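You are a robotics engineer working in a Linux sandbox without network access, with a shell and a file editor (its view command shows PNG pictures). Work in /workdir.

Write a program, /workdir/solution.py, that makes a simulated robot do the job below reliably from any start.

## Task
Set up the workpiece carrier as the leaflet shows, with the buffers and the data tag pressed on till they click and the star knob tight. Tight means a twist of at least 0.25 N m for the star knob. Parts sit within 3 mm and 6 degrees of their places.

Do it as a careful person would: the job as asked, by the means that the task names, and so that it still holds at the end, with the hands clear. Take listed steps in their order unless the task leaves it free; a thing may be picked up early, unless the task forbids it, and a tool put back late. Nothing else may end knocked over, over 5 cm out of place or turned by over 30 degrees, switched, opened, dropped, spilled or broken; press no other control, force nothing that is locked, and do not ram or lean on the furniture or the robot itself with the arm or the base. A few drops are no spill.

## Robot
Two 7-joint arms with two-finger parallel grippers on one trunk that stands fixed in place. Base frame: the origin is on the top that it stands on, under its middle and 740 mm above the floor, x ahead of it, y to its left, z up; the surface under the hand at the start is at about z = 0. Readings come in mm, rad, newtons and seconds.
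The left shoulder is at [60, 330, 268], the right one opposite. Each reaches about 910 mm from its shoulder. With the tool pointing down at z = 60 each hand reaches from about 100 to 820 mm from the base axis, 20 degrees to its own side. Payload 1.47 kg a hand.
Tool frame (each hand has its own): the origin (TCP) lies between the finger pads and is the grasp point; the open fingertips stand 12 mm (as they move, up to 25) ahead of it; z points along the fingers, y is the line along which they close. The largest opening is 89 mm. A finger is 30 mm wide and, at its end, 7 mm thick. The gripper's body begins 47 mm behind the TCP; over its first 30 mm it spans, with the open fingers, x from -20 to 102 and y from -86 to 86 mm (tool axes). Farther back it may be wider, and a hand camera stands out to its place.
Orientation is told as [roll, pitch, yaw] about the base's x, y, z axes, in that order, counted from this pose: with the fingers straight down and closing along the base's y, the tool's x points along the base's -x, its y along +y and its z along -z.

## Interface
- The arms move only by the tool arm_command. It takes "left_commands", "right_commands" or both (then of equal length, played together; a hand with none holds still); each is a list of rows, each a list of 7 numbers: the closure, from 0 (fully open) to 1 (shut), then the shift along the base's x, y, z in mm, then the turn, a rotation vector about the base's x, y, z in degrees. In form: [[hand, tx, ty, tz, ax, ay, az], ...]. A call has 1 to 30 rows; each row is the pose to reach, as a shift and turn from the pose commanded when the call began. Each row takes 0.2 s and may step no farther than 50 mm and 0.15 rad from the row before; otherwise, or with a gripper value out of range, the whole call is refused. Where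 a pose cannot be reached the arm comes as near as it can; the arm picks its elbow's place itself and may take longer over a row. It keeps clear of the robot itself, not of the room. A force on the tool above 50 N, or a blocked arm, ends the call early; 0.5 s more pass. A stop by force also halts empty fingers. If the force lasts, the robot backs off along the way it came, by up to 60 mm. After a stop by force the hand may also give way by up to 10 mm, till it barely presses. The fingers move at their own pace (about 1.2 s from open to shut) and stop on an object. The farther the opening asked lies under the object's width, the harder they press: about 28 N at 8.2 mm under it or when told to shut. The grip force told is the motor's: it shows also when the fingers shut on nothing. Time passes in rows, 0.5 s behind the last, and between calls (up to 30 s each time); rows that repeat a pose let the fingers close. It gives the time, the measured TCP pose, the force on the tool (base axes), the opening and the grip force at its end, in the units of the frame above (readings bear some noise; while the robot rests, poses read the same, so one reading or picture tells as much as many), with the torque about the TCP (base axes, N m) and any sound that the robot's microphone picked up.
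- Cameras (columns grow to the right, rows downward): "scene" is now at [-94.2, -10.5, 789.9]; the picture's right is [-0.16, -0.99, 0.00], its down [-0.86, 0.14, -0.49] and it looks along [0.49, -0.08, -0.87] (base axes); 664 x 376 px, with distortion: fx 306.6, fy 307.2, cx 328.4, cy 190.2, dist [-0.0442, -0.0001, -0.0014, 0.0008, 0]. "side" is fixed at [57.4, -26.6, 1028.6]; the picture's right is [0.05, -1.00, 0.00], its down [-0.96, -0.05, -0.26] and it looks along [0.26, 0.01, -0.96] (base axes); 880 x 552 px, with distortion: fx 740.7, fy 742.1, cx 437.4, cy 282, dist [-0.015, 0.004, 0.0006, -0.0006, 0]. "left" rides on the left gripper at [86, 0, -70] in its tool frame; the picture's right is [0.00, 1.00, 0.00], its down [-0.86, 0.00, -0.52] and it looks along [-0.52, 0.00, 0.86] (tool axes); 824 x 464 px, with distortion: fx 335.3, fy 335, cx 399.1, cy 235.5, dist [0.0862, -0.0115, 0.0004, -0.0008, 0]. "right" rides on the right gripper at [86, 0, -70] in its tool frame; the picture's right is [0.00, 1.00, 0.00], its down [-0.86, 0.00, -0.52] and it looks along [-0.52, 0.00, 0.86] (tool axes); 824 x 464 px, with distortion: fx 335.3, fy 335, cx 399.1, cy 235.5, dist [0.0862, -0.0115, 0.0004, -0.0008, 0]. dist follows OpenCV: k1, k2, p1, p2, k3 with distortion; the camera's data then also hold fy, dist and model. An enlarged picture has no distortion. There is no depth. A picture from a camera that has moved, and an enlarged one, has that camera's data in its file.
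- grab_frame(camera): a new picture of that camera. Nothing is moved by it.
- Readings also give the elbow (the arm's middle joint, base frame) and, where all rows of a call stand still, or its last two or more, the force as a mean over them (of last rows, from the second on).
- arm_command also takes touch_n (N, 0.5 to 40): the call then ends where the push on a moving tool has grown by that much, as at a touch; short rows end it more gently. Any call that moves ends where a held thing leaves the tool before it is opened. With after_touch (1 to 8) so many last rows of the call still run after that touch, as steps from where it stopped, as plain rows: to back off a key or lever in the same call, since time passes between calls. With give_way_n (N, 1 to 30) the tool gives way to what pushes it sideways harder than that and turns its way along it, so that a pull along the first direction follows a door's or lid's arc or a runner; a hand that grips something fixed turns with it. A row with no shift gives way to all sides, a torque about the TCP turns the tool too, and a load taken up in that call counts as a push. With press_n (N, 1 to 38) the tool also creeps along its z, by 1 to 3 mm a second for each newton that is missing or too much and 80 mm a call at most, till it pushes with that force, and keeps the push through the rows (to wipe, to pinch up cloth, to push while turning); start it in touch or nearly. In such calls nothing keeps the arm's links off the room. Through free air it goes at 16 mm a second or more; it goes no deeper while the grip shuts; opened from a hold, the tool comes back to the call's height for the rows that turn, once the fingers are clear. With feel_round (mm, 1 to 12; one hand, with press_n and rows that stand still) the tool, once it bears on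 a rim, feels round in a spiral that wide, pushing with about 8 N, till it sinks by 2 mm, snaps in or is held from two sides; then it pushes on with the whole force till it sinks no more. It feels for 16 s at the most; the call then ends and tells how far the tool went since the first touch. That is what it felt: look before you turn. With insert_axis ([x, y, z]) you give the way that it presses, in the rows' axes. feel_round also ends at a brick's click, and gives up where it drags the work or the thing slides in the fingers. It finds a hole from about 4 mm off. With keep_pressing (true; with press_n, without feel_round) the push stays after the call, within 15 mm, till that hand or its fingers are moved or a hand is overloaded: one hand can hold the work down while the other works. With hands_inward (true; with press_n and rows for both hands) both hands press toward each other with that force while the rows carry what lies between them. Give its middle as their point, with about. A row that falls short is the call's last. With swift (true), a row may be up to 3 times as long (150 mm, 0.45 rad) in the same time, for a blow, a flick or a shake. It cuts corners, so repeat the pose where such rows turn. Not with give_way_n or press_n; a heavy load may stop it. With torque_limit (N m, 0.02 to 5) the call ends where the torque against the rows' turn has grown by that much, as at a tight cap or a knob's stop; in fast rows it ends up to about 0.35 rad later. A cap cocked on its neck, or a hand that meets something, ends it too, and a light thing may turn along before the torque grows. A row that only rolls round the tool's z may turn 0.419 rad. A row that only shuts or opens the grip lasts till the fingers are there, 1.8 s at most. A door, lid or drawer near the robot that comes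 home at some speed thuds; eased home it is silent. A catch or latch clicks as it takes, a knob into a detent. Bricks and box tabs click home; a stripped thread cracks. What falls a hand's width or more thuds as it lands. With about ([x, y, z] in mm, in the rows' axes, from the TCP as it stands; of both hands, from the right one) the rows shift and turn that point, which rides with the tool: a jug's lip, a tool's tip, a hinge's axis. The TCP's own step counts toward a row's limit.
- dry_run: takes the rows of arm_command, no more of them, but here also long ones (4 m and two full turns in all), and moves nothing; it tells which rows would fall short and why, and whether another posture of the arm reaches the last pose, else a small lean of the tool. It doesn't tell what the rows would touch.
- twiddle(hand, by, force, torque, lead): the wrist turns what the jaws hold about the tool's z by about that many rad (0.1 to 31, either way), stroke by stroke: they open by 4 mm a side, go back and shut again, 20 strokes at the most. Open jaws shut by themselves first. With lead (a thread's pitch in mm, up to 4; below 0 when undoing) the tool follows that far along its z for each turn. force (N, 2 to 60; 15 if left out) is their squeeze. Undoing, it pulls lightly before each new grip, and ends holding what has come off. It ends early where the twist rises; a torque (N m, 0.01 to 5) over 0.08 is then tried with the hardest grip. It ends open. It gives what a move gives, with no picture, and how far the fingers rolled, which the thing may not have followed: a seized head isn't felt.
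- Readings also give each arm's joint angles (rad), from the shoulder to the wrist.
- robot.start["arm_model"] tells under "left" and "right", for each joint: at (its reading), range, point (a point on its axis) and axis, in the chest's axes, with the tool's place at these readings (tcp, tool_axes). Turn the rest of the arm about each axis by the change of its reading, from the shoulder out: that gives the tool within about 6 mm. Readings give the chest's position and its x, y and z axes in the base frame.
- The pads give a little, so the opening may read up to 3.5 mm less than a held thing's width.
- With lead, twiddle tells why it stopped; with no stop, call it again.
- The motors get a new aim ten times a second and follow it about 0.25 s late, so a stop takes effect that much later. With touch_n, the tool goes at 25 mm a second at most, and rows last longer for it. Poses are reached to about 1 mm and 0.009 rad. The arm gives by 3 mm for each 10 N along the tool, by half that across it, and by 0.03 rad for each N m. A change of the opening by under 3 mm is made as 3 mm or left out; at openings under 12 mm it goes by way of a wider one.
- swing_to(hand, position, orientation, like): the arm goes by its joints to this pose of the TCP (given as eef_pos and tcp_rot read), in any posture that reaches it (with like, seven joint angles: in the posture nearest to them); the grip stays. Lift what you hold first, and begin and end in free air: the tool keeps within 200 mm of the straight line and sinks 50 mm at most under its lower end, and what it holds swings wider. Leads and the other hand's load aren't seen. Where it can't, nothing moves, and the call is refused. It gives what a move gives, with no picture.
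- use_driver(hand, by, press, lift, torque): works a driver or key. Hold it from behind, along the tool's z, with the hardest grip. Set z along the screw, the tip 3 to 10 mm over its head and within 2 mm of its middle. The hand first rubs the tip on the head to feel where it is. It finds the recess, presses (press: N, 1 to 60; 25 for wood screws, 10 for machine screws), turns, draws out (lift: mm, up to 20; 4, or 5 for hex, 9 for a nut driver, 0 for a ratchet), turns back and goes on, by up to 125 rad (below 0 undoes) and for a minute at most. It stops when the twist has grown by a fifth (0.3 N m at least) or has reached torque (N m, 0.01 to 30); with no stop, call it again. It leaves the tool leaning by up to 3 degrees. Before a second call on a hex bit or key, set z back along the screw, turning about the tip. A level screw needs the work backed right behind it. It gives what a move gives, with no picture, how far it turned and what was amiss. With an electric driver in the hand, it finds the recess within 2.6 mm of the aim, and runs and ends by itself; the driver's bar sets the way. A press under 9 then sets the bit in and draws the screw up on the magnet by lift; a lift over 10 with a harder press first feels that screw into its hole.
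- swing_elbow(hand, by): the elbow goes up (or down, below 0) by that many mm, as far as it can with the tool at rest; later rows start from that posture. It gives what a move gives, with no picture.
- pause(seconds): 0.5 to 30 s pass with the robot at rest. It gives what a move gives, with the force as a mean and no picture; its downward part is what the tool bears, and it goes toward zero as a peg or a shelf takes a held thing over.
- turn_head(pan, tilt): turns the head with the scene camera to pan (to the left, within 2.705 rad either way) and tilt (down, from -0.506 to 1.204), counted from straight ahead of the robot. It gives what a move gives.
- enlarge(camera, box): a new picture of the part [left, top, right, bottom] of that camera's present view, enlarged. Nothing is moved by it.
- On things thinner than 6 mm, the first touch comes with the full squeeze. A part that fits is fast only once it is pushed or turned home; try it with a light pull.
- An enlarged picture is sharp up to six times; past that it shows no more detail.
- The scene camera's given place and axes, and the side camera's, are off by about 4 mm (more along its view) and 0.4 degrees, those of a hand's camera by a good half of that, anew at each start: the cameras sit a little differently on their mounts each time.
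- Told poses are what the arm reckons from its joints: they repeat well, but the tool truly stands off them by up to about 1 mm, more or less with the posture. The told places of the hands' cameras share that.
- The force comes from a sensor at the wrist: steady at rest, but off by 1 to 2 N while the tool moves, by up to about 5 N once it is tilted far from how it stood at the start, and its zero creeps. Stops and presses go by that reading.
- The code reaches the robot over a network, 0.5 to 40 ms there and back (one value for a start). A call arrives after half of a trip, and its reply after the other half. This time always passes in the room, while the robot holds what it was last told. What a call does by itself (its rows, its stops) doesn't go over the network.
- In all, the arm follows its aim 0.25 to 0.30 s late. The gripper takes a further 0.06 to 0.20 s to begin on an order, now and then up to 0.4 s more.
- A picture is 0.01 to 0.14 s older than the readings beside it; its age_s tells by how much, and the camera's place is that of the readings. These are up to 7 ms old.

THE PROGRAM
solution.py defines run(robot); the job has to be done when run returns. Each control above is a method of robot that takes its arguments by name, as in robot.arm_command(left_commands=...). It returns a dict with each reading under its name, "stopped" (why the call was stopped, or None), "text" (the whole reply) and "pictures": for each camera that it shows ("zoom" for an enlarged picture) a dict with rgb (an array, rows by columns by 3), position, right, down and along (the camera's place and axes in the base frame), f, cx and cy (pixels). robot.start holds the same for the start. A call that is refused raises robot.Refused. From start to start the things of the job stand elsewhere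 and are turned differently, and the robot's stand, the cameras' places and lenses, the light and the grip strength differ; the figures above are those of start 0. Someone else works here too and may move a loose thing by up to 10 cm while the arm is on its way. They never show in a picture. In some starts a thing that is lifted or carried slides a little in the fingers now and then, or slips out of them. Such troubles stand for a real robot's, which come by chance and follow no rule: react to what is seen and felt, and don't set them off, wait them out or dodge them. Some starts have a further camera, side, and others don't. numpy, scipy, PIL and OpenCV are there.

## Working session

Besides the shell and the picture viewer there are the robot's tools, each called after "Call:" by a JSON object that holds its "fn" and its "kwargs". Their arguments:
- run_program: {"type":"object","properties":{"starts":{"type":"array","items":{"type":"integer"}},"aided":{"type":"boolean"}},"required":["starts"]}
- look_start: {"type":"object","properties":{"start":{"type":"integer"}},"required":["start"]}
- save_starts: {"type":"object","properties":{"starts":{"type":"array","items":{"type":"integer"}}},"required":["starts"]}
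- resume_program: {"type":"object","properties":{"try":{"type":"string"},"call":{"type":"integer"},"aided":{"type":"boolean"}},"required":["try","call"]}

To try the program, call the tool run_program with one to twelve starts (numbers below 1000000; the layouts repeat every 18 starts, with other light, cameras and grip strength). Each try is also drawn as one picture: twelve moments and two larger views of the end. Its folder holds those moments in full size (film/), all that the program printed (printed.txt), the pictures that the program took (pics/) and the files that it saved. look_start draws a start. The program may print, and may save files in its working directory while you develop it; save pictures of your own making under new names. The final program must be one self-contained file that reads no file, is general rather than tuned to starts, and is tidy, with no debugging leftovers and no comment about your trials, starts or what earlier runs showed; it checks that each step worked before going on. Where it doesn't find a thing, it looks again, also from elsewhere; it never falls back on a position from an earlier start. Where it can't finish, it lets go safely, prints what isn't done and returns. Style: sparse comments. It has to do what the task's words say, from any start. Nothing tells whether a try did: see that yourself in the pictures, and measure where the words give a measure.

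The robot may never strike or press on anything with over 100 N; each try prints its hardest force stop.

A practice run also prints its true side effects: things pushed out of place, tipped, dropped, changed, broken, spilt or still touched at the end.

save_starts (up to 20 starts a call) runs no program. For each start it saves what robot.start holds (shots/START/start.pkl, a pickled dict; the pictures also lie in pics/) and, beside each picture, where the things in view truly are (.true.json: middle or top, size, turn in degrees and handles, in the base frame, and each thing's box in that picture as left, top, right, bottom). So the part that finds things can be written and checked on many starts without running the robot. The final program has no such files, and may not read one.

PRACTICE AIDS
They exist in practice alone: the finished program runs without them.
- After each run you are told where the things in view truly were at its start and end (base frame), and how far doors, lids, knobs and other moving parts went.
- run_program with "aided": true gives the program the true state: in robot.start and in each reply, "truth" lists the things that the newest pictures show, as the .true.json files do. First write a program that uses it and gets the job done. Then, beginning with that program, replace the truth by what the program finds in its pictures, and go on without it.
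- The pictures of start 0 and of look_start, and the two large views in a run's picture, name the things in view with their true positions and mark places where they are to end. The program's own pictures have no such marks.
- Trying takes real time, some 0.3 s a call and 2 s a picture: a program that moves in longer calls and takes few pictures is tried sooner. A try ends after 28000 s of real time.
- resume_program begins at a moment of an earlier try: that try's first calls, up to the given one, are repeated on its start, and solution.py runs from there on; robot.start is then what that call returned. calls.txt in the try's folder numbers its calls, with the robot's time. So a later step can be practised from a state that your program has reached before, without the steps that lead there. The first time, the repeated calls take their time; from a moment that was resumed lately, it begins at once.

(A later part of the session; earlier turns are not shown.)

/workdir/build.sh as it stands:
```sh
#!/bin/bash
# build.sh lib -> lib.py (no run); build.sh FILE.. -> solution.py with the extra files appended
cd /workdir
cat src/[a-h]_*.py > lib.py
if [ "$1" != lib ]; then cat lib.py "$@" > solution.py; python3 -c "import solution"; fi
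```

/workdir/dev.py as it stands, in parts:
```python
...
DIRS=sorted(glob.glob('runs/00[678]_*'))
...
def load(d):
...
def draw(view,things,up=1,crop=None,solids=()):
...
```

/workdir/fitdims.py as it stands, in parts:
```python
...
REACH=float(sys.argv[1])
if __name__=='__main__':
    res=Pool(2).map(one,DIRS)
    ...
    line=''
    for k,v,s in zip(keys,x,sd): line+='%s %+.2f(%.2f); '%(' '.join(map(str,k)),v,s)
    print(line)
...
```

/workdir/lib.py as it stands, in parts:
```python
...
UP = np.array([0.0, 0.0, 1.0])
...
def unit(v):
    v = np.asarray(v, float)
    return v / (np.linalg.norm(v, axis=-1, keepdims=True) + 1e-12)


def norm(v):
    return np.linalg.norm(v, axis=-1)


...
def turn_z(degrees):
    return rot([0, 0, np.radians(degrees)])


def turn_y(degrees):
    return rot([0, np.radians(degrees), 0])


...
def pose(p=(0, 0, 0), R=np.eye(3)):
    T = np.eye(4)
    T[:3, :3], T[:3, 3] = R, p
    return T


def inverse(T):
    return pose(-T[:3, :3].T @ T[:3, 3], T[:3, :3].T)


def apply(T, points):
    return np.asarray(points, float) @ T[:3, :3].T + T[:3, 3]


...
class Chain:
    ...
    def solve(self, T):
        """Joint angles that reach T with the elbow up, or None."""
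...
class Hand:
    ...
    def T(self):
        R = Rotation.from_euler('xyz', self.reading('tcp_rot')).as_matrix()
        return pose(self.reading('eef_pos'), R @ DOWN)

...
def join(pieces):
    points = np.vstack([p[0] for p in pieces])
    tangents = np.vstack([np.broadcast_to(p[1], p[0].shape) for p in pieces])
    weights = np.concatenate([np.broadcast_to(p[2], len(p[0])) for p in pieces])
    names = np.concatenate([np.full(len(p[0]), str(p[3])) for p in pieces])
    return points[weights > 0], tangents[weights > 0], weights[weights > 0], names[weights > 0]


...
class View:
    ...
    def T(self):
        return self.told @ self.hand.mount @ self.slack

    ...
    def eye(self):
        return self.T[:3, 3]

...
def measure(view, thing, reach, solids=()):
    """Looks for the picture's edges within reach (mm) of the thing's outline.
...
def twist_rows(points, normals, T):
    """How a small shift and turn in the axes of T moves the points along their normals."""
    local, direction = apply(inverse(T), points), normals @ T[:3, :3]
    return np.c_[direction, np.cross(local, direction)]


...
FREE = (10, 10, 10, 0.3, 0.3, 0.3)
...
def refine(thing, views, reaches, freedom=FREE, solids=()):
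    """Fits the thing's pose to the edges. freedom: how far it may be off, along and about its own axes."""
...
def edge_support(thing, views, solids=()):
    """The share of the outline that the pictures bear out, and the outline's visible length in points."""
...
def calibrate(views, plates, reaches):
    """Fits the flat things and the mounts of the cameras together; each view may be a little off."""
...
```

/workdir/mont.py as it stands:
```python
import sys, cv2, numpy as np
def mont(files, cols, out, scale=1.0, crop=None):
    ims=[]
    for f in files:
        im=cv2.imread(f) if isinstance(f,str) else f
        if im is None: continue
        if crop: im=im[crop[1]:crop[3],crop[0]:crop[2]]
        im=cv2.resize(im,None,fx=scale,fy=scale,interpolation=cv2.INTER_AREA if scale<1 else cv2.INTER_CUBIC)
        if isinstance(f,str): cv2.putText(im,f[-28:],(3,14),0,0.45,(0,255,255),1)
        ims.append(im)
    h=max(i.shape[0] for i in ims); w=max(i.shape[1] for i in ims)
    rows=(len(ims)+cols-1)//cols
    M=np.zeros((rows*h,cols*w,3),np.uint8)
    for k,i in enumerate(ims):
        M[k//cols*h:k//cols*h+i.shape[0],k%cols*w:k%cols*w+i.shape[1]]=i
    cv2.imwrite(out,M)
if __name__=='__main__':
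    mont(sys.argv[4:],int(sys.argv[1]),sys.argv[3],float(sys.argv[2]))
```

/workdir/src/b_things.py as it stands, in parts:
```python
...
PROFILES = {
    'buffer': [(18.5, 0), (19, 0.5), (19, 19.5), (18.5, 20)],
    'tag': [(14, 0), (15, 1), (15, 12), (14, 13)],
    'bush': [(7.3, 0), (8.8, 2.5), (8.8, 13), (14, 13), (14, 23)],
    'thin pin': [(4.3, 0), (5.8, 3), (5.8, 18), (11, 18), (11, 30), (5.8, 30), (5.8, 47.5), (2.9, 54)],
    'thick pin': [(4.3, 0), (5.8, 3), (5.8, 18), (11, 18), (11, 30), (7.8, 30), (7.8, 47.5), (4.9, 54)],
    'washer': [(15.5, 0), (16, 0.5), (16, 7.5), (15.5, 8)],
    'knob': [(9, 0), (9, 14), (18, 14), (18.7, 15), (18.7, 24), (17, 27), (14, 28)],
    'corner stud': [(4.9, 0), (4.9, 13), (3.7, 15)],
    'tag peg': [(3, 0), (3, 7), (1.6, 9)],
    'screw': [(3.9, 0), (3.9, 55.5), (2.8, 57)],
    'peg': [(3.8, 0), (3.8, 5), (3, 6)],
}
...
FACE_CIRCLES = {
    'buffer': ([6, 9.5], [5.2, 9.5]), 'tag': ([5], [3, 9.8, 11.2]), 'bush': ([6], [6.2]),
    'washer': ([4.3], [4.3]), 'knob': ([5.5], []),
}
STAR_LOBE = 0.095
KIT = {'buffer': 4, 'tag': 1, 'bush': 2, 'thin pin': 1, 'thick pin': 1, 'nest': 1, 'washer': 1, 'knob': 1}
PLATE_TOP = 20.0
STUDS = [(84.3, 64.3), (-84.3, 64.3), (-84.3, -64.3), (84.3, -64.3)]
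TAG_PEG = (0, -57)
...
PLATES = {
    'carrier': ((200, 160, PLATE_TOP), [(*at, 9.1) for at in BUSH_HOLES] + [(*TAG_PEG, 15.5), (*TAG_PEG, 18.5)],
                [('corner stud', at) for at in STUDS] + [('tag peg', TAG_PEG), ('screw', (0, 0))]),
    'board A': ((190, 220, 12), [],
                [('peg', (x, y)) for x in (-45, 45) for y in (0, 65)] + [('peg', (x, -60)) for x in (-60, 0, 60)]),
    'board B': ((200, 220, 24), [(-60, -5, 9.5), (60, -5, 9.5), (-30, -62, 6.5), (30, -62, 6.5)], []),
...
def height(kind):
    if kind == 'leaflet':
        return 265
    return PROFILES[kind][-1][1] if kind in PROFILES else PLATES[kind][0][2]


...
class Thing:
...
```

View /workdir/v/a.png

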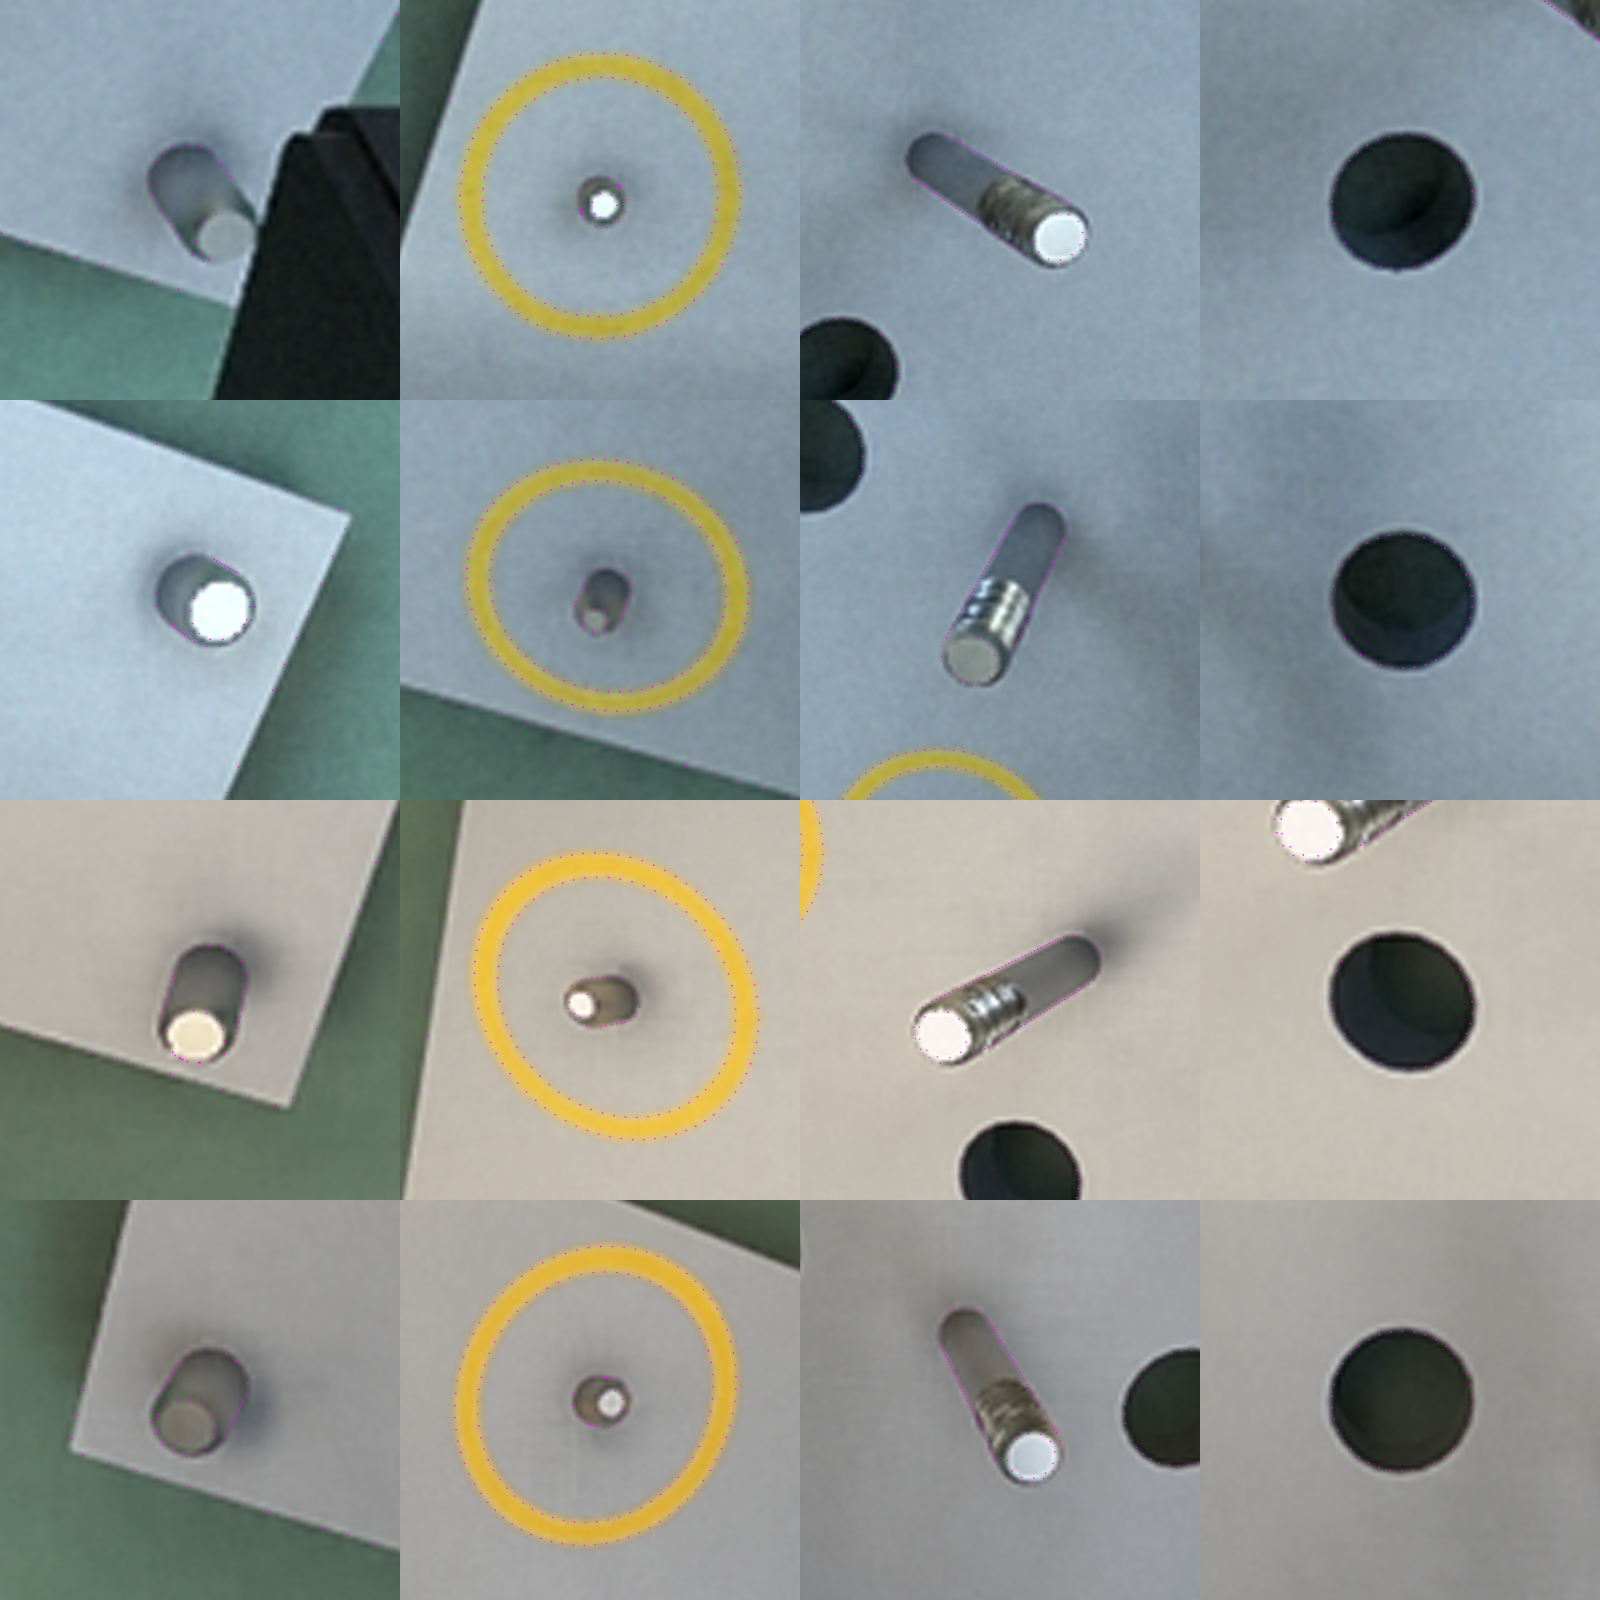

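```bash
cd /workdir && python3 - <<'EOF'
s=open('/workdir/src/b_things.py').read()
s=s.replace("[(84.3, 64.3), (-84.3, 64.3), (-84.3, -64.3), (84.3, -64.3)]","[(84, 64), (-84, 64), (-84, -64), (84, -64)]").replace("(*at, 9.1)","(*at, 9.15)").replace("(*TAG_PEG, 15.5)","(*TAG_PEG, 15.4)")
s=s.replace("[(3.9, 0), (3.9, 55.5), (2.8, 57)]","[(3.85, 0), (3.85, 55), (2.8, 57)]").replace("[(3, 0), (3, 7), (1.6, 9)]","[(3, 0), (3, 6), (1.4, 9)]").replace("[(4.9, 0), (4.9, 13), (3.7, 15)]","[(5, 0), (5, 12), (3.45, 15)]").replace("[(3.8, 0), (3.8, 5), (3, 6)]","[(3.65, 0), (3.65, 5), (3, 6)]")
open('/workdir/src/b_things.py','w').write(s)
EOF
./build.sh lib
cat > calall.py <<'EOF'
from dev import *
from multiprocessing import Pool
def one(d):
    hands,views,truth=load(d); T={t.kind:t for t in truth}
    vs=[v for v in views if isinstance(v.tag,str)]
    plates=[T['carrier'],T['board A'],T['board B'],T['nest']]
    T['nest'].T[2,3]=30
    calibrate(vs,plates,[6,4,3,2,1.5,1])
    pickle.dump(dict(mount={n:h.mount for n,h in hands.items()},plates={p.kind:p.T for p in plates},slack={v.n:v.slack for v in vs}),open(d+'/cal.pkl','wb'))
if __name__=='__main__': Pool(2).map(one,DIRS)
EOF
cat >> dev.py <<'EOF'
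def loadcal(d):
    hands,views,truth=load(d); c=pickle.load(open(d+'/cal.pkl','rb'))
    for n,h in hands.items(): h.mount=c['mount'][n]
    for v in views: v.slack=c['slack'].get(v.n,np.eye(4))
    for t in truth:
        if t.kind in c['plates']: t.T=c['plates'][t.kind]
    return hands,views,truth
EOF
export OMP_NUM_THREADS=1; python3 calall.py
cat > fitparts.py <<'EOF'
from dev import *
from multiprocessing import Pool
REACH=float(sys.argv[1])
def init(t,vs,solids):
    best=None; h=height(t.kind); tilt=t.t['tilt']
    for az in ([0] if tilt in(0,180) else range(0,360,30)):
        for spin in ((0,20,40) if t.kind=='knob' else (0,)):
            R=turn_z(az)@turn_y(tilt)@turn_z(spin); x=Thing(t.kind,pose(t.c-R@UP*h/2,R))
            refine(x,vs,[3,2,1.5] if tilt in (0,180) else [4,3,2,1.5],FREE,solids); s=edge_support(x,vs,solids)[0]
            if best is None or s>best[0]: best=(s,x)
    return best
def one(d):
    hands,views,truth=loadcal(d); out=[]
    solids=[s for t in truth if t.kind in PLATES for s in t.solids()]
    f=d+'/parts.pkl'; old=pickle.load(open(f,'rb')) if os.path.exists(f) else {}
    for i,t in enumerate(truth):
        if t.kind not in PROFILES: continue
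        vs=[v for v in views if not isinstance(v.tag,str) and v.tag[0]==t.kind and norm(np.array(v.tag[1])[:2]-t.c[:2])<5]
        if len(vs)<2: continue
        x=Thing(t.kind,old[i]) if i in old else init(t,vs,solids)[1]
        refine(x,vs,[1.5,1,0.7],FREE,solids); s=edge_support(x,vs,solids)[0]; old[i]=x.T
        A=[];F=[];b=[];w=[]
        for k,v in enumerate(vs):
            found=measure(v,x,REACH,solids)
            if not found: continue
            points,normals,offsets,weights,strengths,names=found
            blk=np.zeros((len(points),3,6)); blk[:,0]=twist_rows(points,normals,x.T); blk[:,1+k]=twist_rows(points,normals,v.T)
            L=apply(inverse(x.T),points); N=normals@x.T[:3,:3]
            for p,n,name in zip(L,N,names):
                nm=eval(name); ff={(x.kind,*nm,'r'):n[:2]@unit(p[:2])}
                if nm[0]=='ring' and nm[1]>0: ff[(x.kind,*nm,'z')]=n[2]
                F.append(ff)
            tol=0.3; A.append(blk.reshape(len(points),-1)); b.append(offsets); w.append(0.2*weights*strengths/tol**2/(1+(offsets/tol/2)**2)**2)
        out.append((np.vstack(A),F,np.concatenate(b),np.concatenate(w),x.kind,t.t['tilt'],x.tilt,x.centre-t.c,s,d,i))
    pickle.dump(old,open(f,'wb'))
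    return out
if __name__=='__main__':
    res=[r for o in Pool(2).map(one,DIRS) for r in o]
    spread=np.r_[FREE,(0.4,0.4,0.4,0.001,0.001,0.001)*2]
    keys=sorted({k for r in res for f in r[1] for k in f},key=str); idx={k:i for i,k in enumerate(keys)}
    Hh=np.eye(len(keys))/1**2; g=np.zeros(len(keys))
    for A,F,b,w,kind,t0,t1,dc,s,d,i in res:
        if abs(t0-t1)>4 or norm(dc)>2.5 or s<0.3: print('odd',d[-2:],i,kind,t0,round(t1,1),dc,round(s,2)); continue
        B=np.zeros((len(b),len(keys)))
        for i,f in enumerate(F):
            for k,v in f.items(): B[i,idx[k]]=v
        Haa=A.T@(A*w[:,None])+np.diag(1/spread**2); ga=A.T@(w*b)
        Hab=A.T@(B*w[:,None]); S=np.linalg.solve(Haa,np.c_[Hab,ga])
        Hh+=B.T@(B*w[:,None])-Hab.T@S[:,:-1]; g+=B.T@(w*b)-Hab.T@S[:,-1]
    x=np.linalg.solve(Hh,g); sd=np.sqrt(np.diag(np.linalg.inv(Hh)))
    for kind in KIT:
        if kind=='nest': continue
        rs=[r for r in res if r[4]==kind]
        print('==',kind,len(rs),'support %.2f'%np.mean([r[8] for r in rs]),'dc',np.median([r[7] for r in rs],0),'tilt err %.2f'%np.median([abs(r[5]-r[6]) for r in rs]))
        print('; '.join('%s %+.2f'%(''.join(map(str,k[1:])),v)+('?' if s>0.15 else '') for k,v,s in zip(keys,x,sd) if k[0]==kind))
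EOF
time python3 fitparts.py 1.2
```

```text
odd 18 1 bush 0 4.8 [-0.11  1.2  -0.4 ] 0.65
odd 18 3 bush 0 4.6 [ 0.23  0.95 -0.48] 0.66
odd 18 11 knob 0 11.7 [ 0.36 -1.37  3.68] 0.51
odd 19 11 knob 0 7.2 [ 0.31 -0.64  4.08] 0.5
odd 20 3 bush 0 4.5 [ 0.15 -0.42 -1.29] 0.68
odd 20 11 knob 0 4.4 [ 0.07 -0.35  3.66] 0.47
odd 21 3 bush 0 4.2 [ 0.55 -0.32 -0.77] 0.73
odd 21 4 thick pin 90 83.0 [ 2.07 -3.74  2.69] 0.4
odd 21 11 knob 0 6.0 [-0.13 -1.15  1.91] 0.48
odd 22 11 knob 0 1.6 [-0.02 -1.04  4.47] 0.55
odd 23 1 bush 0 4.3 [ 1.51 -0.24  0.26] 0.67
odd 23 3 bush 0 4.2 [ 1.77  0.8  -0.63] 0.7
odd 23 6 washer 0 6.9 [0.7  0.53 1.19] 0.55
odd 23 11 knob 0 2.9 [0.22 0.06 3.84] 0.53
odd 24 2 thin pin 90 99.2 [1.07 0.6  0.82] 0.39
odd 24 3 bush 0 4.6 [1.32 0.13 0.77] 0.62
odd 24 11 knob 0 9.6 [-1.86 -0.15  2.71] 0.44
odd 25 11 knob 0 9.8 [ 0.17 -0.8   3.29] 0.43
odd 27 1 bush 0 4.5 [ 0.16  1.64 -0.25] 0.64
odd 27 2 thin pin 90 78.1 [0.56 0.41 0.  ] 0.32
odd 27 3 bush 0 4.3 [-0.22 -0.45 -0.94] 0.69
odd 27 11 knob 0 1.0 [ 0.83 -0.44  4.54] 0.55
odd 30 1 bush 0 4.3 [ 1.01  0.17 -1.  ] 0.69
odd 30 11 knob 0 2.5 [ 1.12 -0.11  4.28] 0.52
odd 31 1 bush 0 4.0 [ 1.35 -2.05 -0.64] 0.72
odd 31 11 knob 0 6.4 [-0.49 -1.11  3.31] 0.48
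odd 32 11 knob 64 66.5 [ 1.8  -0.04  2.17] 0.51
odd 33 11 knob 0 12.9 [-1.11  0.61  2.71] 0.49
odd 34 8 buffer 0 0.7 [-1.15 -0.81  2.44] 0.85
odd 34 10 buffer 0 0.9 [-1.37 -0.23  2.29] 0.88
odd 34 11 knob 0 5.3 [-0.7   0.84  2.72] 0.48
odd 35 11 knob 0 6.7 [ 0.73 -0.34  4.99] 0.53
== buffer 72 support 0.89 dc [-0.09  0.03  1.05] tilt err 0.28
face10r +0.03; face11r -0.01; limb1r -0.05; ring0r +0.20; ring1r -0.10; ring1z -0.18; ring2r -0.08; ring2z -0.30; ring3r -0.16?; ring3z -0.24?
== tag 18 support 0.85 dc [-0.46 -0.18  0.58] tilt err 1.07
face00r -0.36?; face10r +0.24; face11r +0.19; face12r +0.18; limb1r -0.13; ring0r +0.52?; ring1r -0.07; ring1z -0.59?; ring2r -0.07; ring2z +0.23; ring3r +0.06?; ring3z +0.04?
== bush 36 support 0.67 dc [ 0.2  -0.08 -0.5 ] tilt err 3.46
face00r +0.09; face10r -0.01; limb0r +0.29; limb1r +0.05; limb3r -0.22; ring0r +0.32; ring1r +0.02; ring1z -0.41?; ring2r +0.07; ring2z +0.28?; ring3r -0.24; ring3z +0.14; ring4r -0.20; ring4z -0.14
== thin pin 17 support 0.57 dc [-0.04 -0.4   0.22] tilt err 0.53
limb0r +0.23?; limb1r +0.05; limb3r -0.11; limb5r +0.13; limb6r -0.13; ring0r +0.21?; ring1r +0.20?; ring1z -0.43?; ring2r +0.00?; ring2z +0.16?; ring3r -0.00; ring3z +0.10?; ring4r +0.02; ring4z +0.22?; ring5r +0.09; ring5z +0.08?; ring6r +0.15; ring6z -0.32?; ring7r +0.08; ring7z -0.47?
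== thick pin 18 support 0.70 dc [-0.58 -0.5   0.19] tilt err 1.02
limb0r +0.33; limb1r -0.02; limb3r -0.16; limb5r -0.00; limb6r -0.05; ring0r +0.38?; ring1r -0.09?; ring1z -0.14?; ring2r +0.10?; ring2z +0.29?; ring3r -0.10; ring3z +0.35; ring4r -0.04; ring4z +0.41; ring5r +0.07; ring5z +0.32?; ring6r +0.05; ring6z -0.19?; ring7r +0.06; ring7z -0.37?
== washer 18 support 0.64 dc [-0.05  0.08  0.7 ] tilt err 1.92
face10r +0.06; limb1r -0.24; ring0r -0.06?; ring1r -0.09; ring1z -0.10?; ring2r -0.35; ring2z +0.20?; ring3r -0.16?; ring3z +0.03?
== knob 18 support 0.50 dc [ 0.12 -0.39  3.3 ] tilt err 4.89
face00r -0.17; limb0r +0.02; limb3r +0.11; limb4r +0.30?; ring0r +0.02; ring1r +0.14?; ring1z +0.07?; ring2r +0.27?; ring2z +0.31?; ring3r +0.05?; ring3z +0.15?; ring4r +0.01?; ring4z +0.04?; ring5r +0.34?; ring5z +0.06?; ring6r +0.00?; ring6z +0.00?
real	0m47.250s
user	1m15.216s
sys	0m8.195s
```

```bash
cd /workdir && cat > show.py <<'EOF'
from dev import *
def tiles(items,size=330,r=30,over=True):
    ims=[]
    for dn,i in items:
        d=[x for x in DIRS if x.endswith('start%d'%dn)][0]
        hands,views,truth=loadcal(d); P=pickle.load(open(d+'/parts.pkl','rb')); t=truth[i]; x=Thing(t.kind,P[i])
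        for v in views:
            if not isinstance(v.tag,str) and v.tag[0]==t.kind and norm(np.array(v.tag[1])[:2]-t.c[:2])<5:
                im=cv2.resize(draw(v,[x] if over else [],2,(x.centre,r)),(size,size),interpolation=cv2.INTER_AREA)
                cv2.putText(im,'%d %d %s %d'%(dn,i,t.kind,t.t['tilt']),(3,12),0,0.4,(255,255,255)); ims.append(im)
    return ims
if __name__=='__main__':
    for d in DIRS:
        print(d[-2:],[(i,t.kind,t.t['tilt']) for i,t in enumerate(load(d)[2]) if t.t['tilt']>0])
EOF
python3 show.py
```

```text
11 [(3, 'bush', 69), (4, 'thick pin', 90), (6, 'washer', 44), (9, 'buffer', 39), (11, 'knob', 180), (12, 'tag', 90)]
18 [(4, 'thick pin', 90), (8, 'buffer', 24), (10, 'buffer', 26)]
19 [(1, 'bush', 69), (6, 'washer', 44)]
20 [(8, 'buffer', 36)]
21 [(1, 'bush', 69), (4, 'thick pin', 90)]
22 [(1, 'bush', 122), (2, 'thin pin', 90), (3, 'bush', 180), (4, 'thick pin', 90), (6, 'washer', 44), (8, 'buffer', 23)]
23 [(10, 'buffer', 25)]
24 [(1, 'bush', 180), (2, 'thin pin', 90)]
25 [(6, 'washer', 40), (7, 'buffer', 24)]
26 [(3, 'bush', 180), (4, 'thick pin', 90), (6, 'washer', 46), (9, 'buffer', 24), (11, 'knob', 180)]
27 [(2, 'thin pin', 90), (4, 'thick pin', 90)]
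28 [(1, 'bush', 68), (6, 'washer', 23), (7, 'buffer', 27), (8, 'buffer', 26), (9, 'buffer', 28), (11, 'knob', 56)]
30 [(4, 'thick pin', 90)]
31 [(2, 'thin pin', 90), (4, 'thick pin', 90), (7, 'buffer', 33)]
32 [(1, 'bush', 180), (3, 'bush', 180), (4, 'thick pin', 90), (6, 'washer', 24), (9, 'buffer', 27), (11, 'knob', 64)]
33 [(2, 'thin pin', 90), (3, 'bush', 90), (6, 'washer', 42), (7, 'buffer', 24), (12, 'tag', 90)]
34 [(1, 'bush', 180), (2, 'thin pin', 90), (7, 'buffer', 29), (9, 'buffer', 30)]
35 [(7, 'buffer', 33), (10, 'buffer', 27)]
```

```bash
cd /workdir && python3 -c "
from show import *
mont(tiles([(20,3),(21,3),(33,3),(22,1),(19,1),(24,1),(19,11),(28,11),(32,11),(11,11)],400,28),4,'v/a.png',0.95)
"
```

```text
(no output)
```

View /workdir/v/a.png

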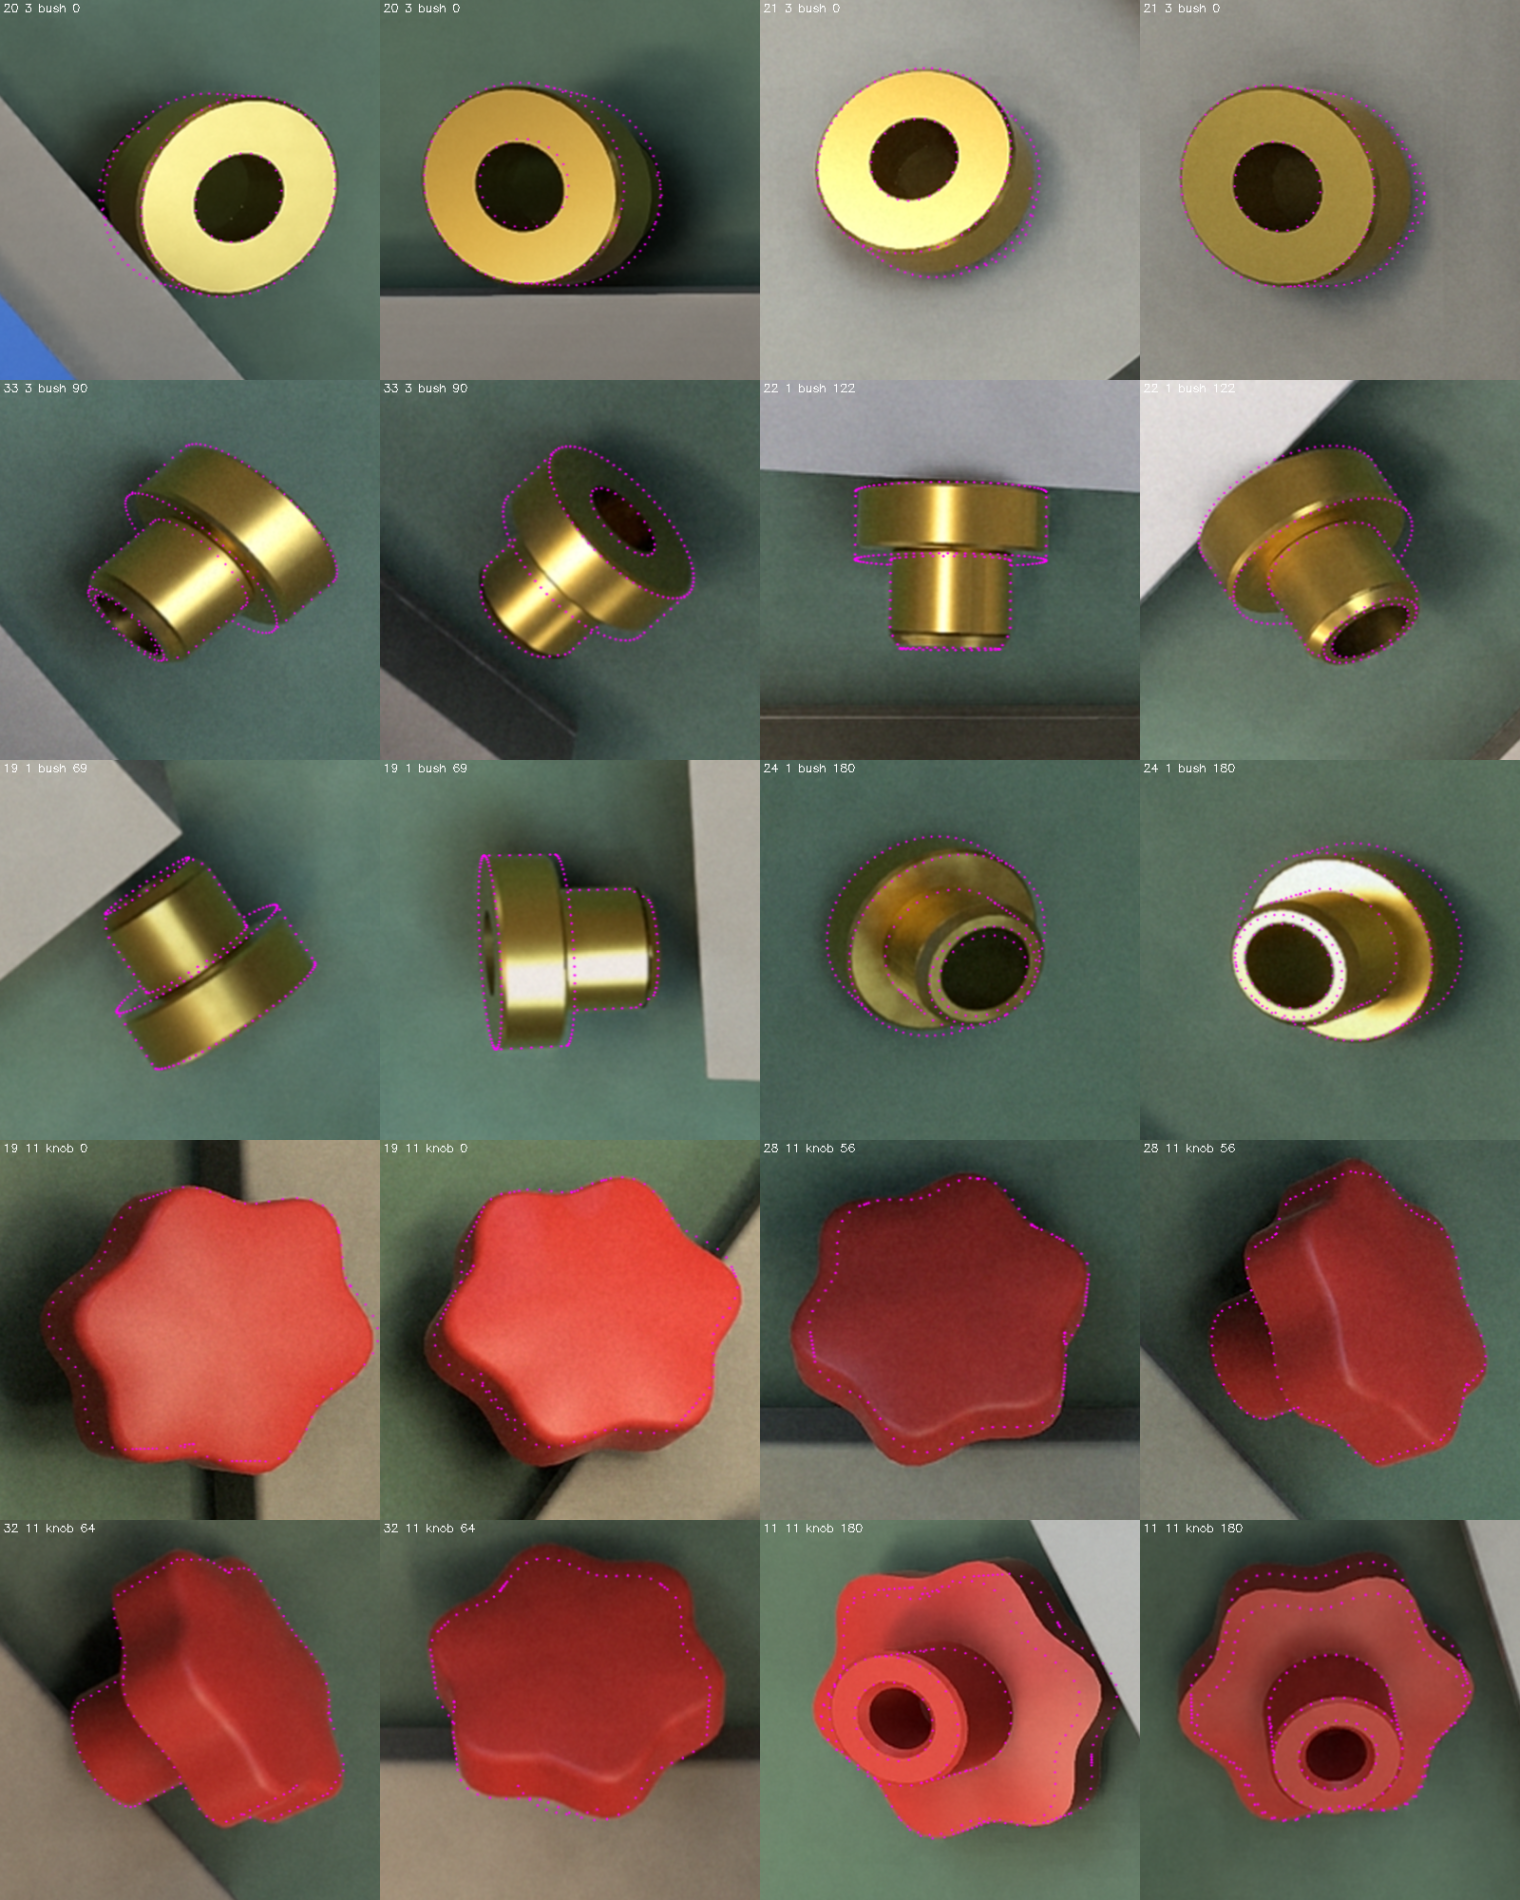

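```bash
cd /workdir && python3 - <<'EOF'
s=open('/workdir/src/b_things.py').read()
s=s.replace("[(7.3, 0), (8.8, 2.5), (8.8, 13), (14, 13), (14, 23)]","[(7.7, 0), (8.85, 1.5), (8.85, 14), (13.4, 14), (14, 14.6), (14, 22.4), (13.4, 23)]")
s=s.replace("[(9, 0), (9, 14), (18, 14), (18.7, 15), (18.7, 24), (17, 27), (14, 28)]","[(9.2, 0), (9.2, 13), (20, 13), (20, 24), (19, 26), (14, 27.5), (5, 28)]")
s=s.replace("[(15.5, 0), (16, 0.5), (16, 7.5), (15.5, 8)]","[(15.3, 0), (15.9, 0.6), (15.9, 7.4), (15.3, 8)]")
s=s.replace("[(4.3, 0), (5.8, 3), (5.8, 18), (11, 18), (11, 30), (5.8, 30), (5.8, 47.5), (2.9, 54)]","[(4.6, 0), (5.85, 2.2), (5.85, 18), (10.9, 18), (10.9, 30), (5.85, 30), (5.85, 47), (3, 54)]")
s=s.replace("[(4.3, 0), (5.8, 3), (5.8, 18), (11, 18), (11, 30), (7.8, 30), (7.8, 47.5), (4.9, 54)]","[(4.6, 0), (5.85, 2.2), (5.85, 18), (10.9, 18), (10.9, 30), (7.85, 30), (7.85, 47), (5, 54)]")
s=s.replace("([5], [3, 9.8, 11.2])","([4.7], [3.2, 10, 11.4])").replace("STAR_LOBE = 0.095","STAR_LOBE = 0.1")
open('/workdir/src/b_things.py','w').write(s)
EOF
./build.sh lib; rm runs/*/parts.pkl; export OMP_NUM_THREADS=1; time python3 fitparts.py 1.5
python3 -c "
from show import *
mont(tiles([(19,11),(28,11),(32,11),(11,11),(27,2),(21,4),(24,2),(23,6),(11,12),(19,6)],400,32),4,'v/a.png',0.9)
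"
```

```text
odd 18 11 knob 0 6.2 [-0.13 -0.41  1.74] 0.65
odd 19 11 knob 0 7.2 [ 0.6  -0.47  2.24] 0.72
odd 20 11 knob 0 6.1 [-0.1   0.62  1.72] 0.71
odd 21 4 thick pin 90 94.1 [ 1.07  1.06 -0.92] 0.36
odd 21 11 knob 0 6.1 [-0.    0.31  1.86] 0.75
odd 22 11 knob 0 7.1 [-0.48 -0.61  3.  ] 0.71
odd 23 11 knob 0 5.4 [-0.64  1.    1.33] 0.73
odd 24 11 knob 0 7.8 [-1.91 -1.21  2.16] 0.71
odd 25 11 knob 0 7.0 [ 0.08 -0.78  1.63] 0.73
odd 27 2 thin pin 90 91.8 [-1.58  0.44 -2.83] 0.33
odd 27 11 knob 0 7.2 [ 0.2  -0.07  2.87] 0.69
odd 28 11 knob 56 62.1 [ 0.03 -1.17  2.41] 0.71
odd 30 11 knob 0 6.1 [0.56 0.02 2.59] 0.68
odd 31 2 thin pin 90 86.9 [ 0.94 -0.95 -2.23] 0.41
odd 31 11 knob 0 6.6 [ 0.34 -1.14  2.3 ] 0.66
odd 32 11 knob 64 69.1 [ 0.95 -0.99  0.4 ] 0.7
odd 33 11 knob 0 5.7 [ 0.03 -0.47  1.26] 0.69
odd 34 8 buffer 0 0.7 [-1.15 -0.81  2.44] 0.85
odd 34 10 buffer 0 0.9 [-1.37 -0.23  2.29] 0.88
odd 34 11 knob 0 6.2 [-1.11  0.    1.75] 0.68
odd 35 11 knob 0 7.7 [ 0.53 -0.01  2.63] 0.59
odd 35 12 tag 0 4.5 [-0.34  0.61  0.79] 0.75
== buffer 72 support 0.89 dc [-0.09  0.03  1.05] tilt err 0.28
face10r +0.03; face11r -0.01; limb1r -0.05; ring0r +0.23; ring1r -0.10; ring1z -0.17; ring2r -0.08; ring2z -0.30; ring3r -0.17?; ring3z -0.24?
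== tag 18 support 0.88 dc [-0.39 -0.16  0.54] tilt err 0.19
face00r -0.20?; face10r +0.05; face11r +0.00; face12r -0.00; limb1r -0.14; ring0r +0.50?; ring1r -0.06; ring1z -0.60?; ring2r -0.06; ring2z +0.19; ring3r +0.06?; ring3z +0.04?
== bush 36 support 0.79 dc [ 0.03 -0.02 -0.35] tilt err 0.99
face00r +0.12; face10r -0.05; limb0r -0.07?; limb1r +0.02; limb4r -0.24; ring0r -0.07?; ring1r +0.04; ring1z +0.21?; ring2r -0.01; ring2z -0.26?; ring3r +0.06?; ring3z +0.12; ring4r -0.20; ring4z -0.33; ring5r -0.22; ring5z +0.14; ring6r -0.10?; ring6z -0.05
== thin pin 17 support 0.59 dc [-0.4  -0.37  0.25] tilt err 0.46
limb0r +0.22?; limb1r +0.05; limb3r -0.05; limb5r +0.10; limb6r -0.08; ring0r +0.19?; ring1r +0.09?; ring1z -0.38?; ring2r -0.01?; ring2z +0.21?; ring3r +0.06; ring3z +0.13?; ring4r +0.11; ring4z +0.25?; ring5r +0.05; ring5z +0.12?; ring6r +0.13; ring6z +0.02?; ring7r +0.00; ring7z -0.51?
== thick pin 18 support 0.70 dc [-0.52 -0.33  0.01] tilt err 0.74
limb0r +0.10; limb1r -0.05; limb3r -0.08; limb5r -0.03; limb6r -0.06; ring0r +0.28?; ring1r -0.22?; ring1z -0.52?; ring2r +0.05?; ring2z +0.26?; ring3r -0.02; ring3z +0.30; ring4r +0.04; ring4z +0.37; ring5r +0.07; ring5z +0.32?; ring6r +0.04; ring6z +0.00?; ring7r -0.01; ring7z -0.43?
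== washer 18 support 0.67 dc [-0.03 -0.01  0.9 ] tilt err 1.13
face10r +0.05; limb1r -0.22; ring0r +0.09?; ring1r -0.09; ring1z -0.30?; ring2r -0.31; ring2z +0.32?; ring3r -0.00?; ring3z -0.01?
== knob 18 support 0.68 dc [ 0.06 -0.44  1.81] tilt err 6.15
face00r -0.21; limb0r +0.02; limb2r -0.18; limb3r -0.09?; limb4r +0.00?; ring0r +0.00; ring1r +0.11?; ring1z +0.16?; ring2r +0.00; ring2z +1.12?; ring3r -0.13?; ring3z -0.08?; ring4r +0.02?; ring4z -0.03?; ring5r +0.00?; ring5z +0.00?
real	1m12.101s
user	1m41.787s
sys	0m27.692s
```

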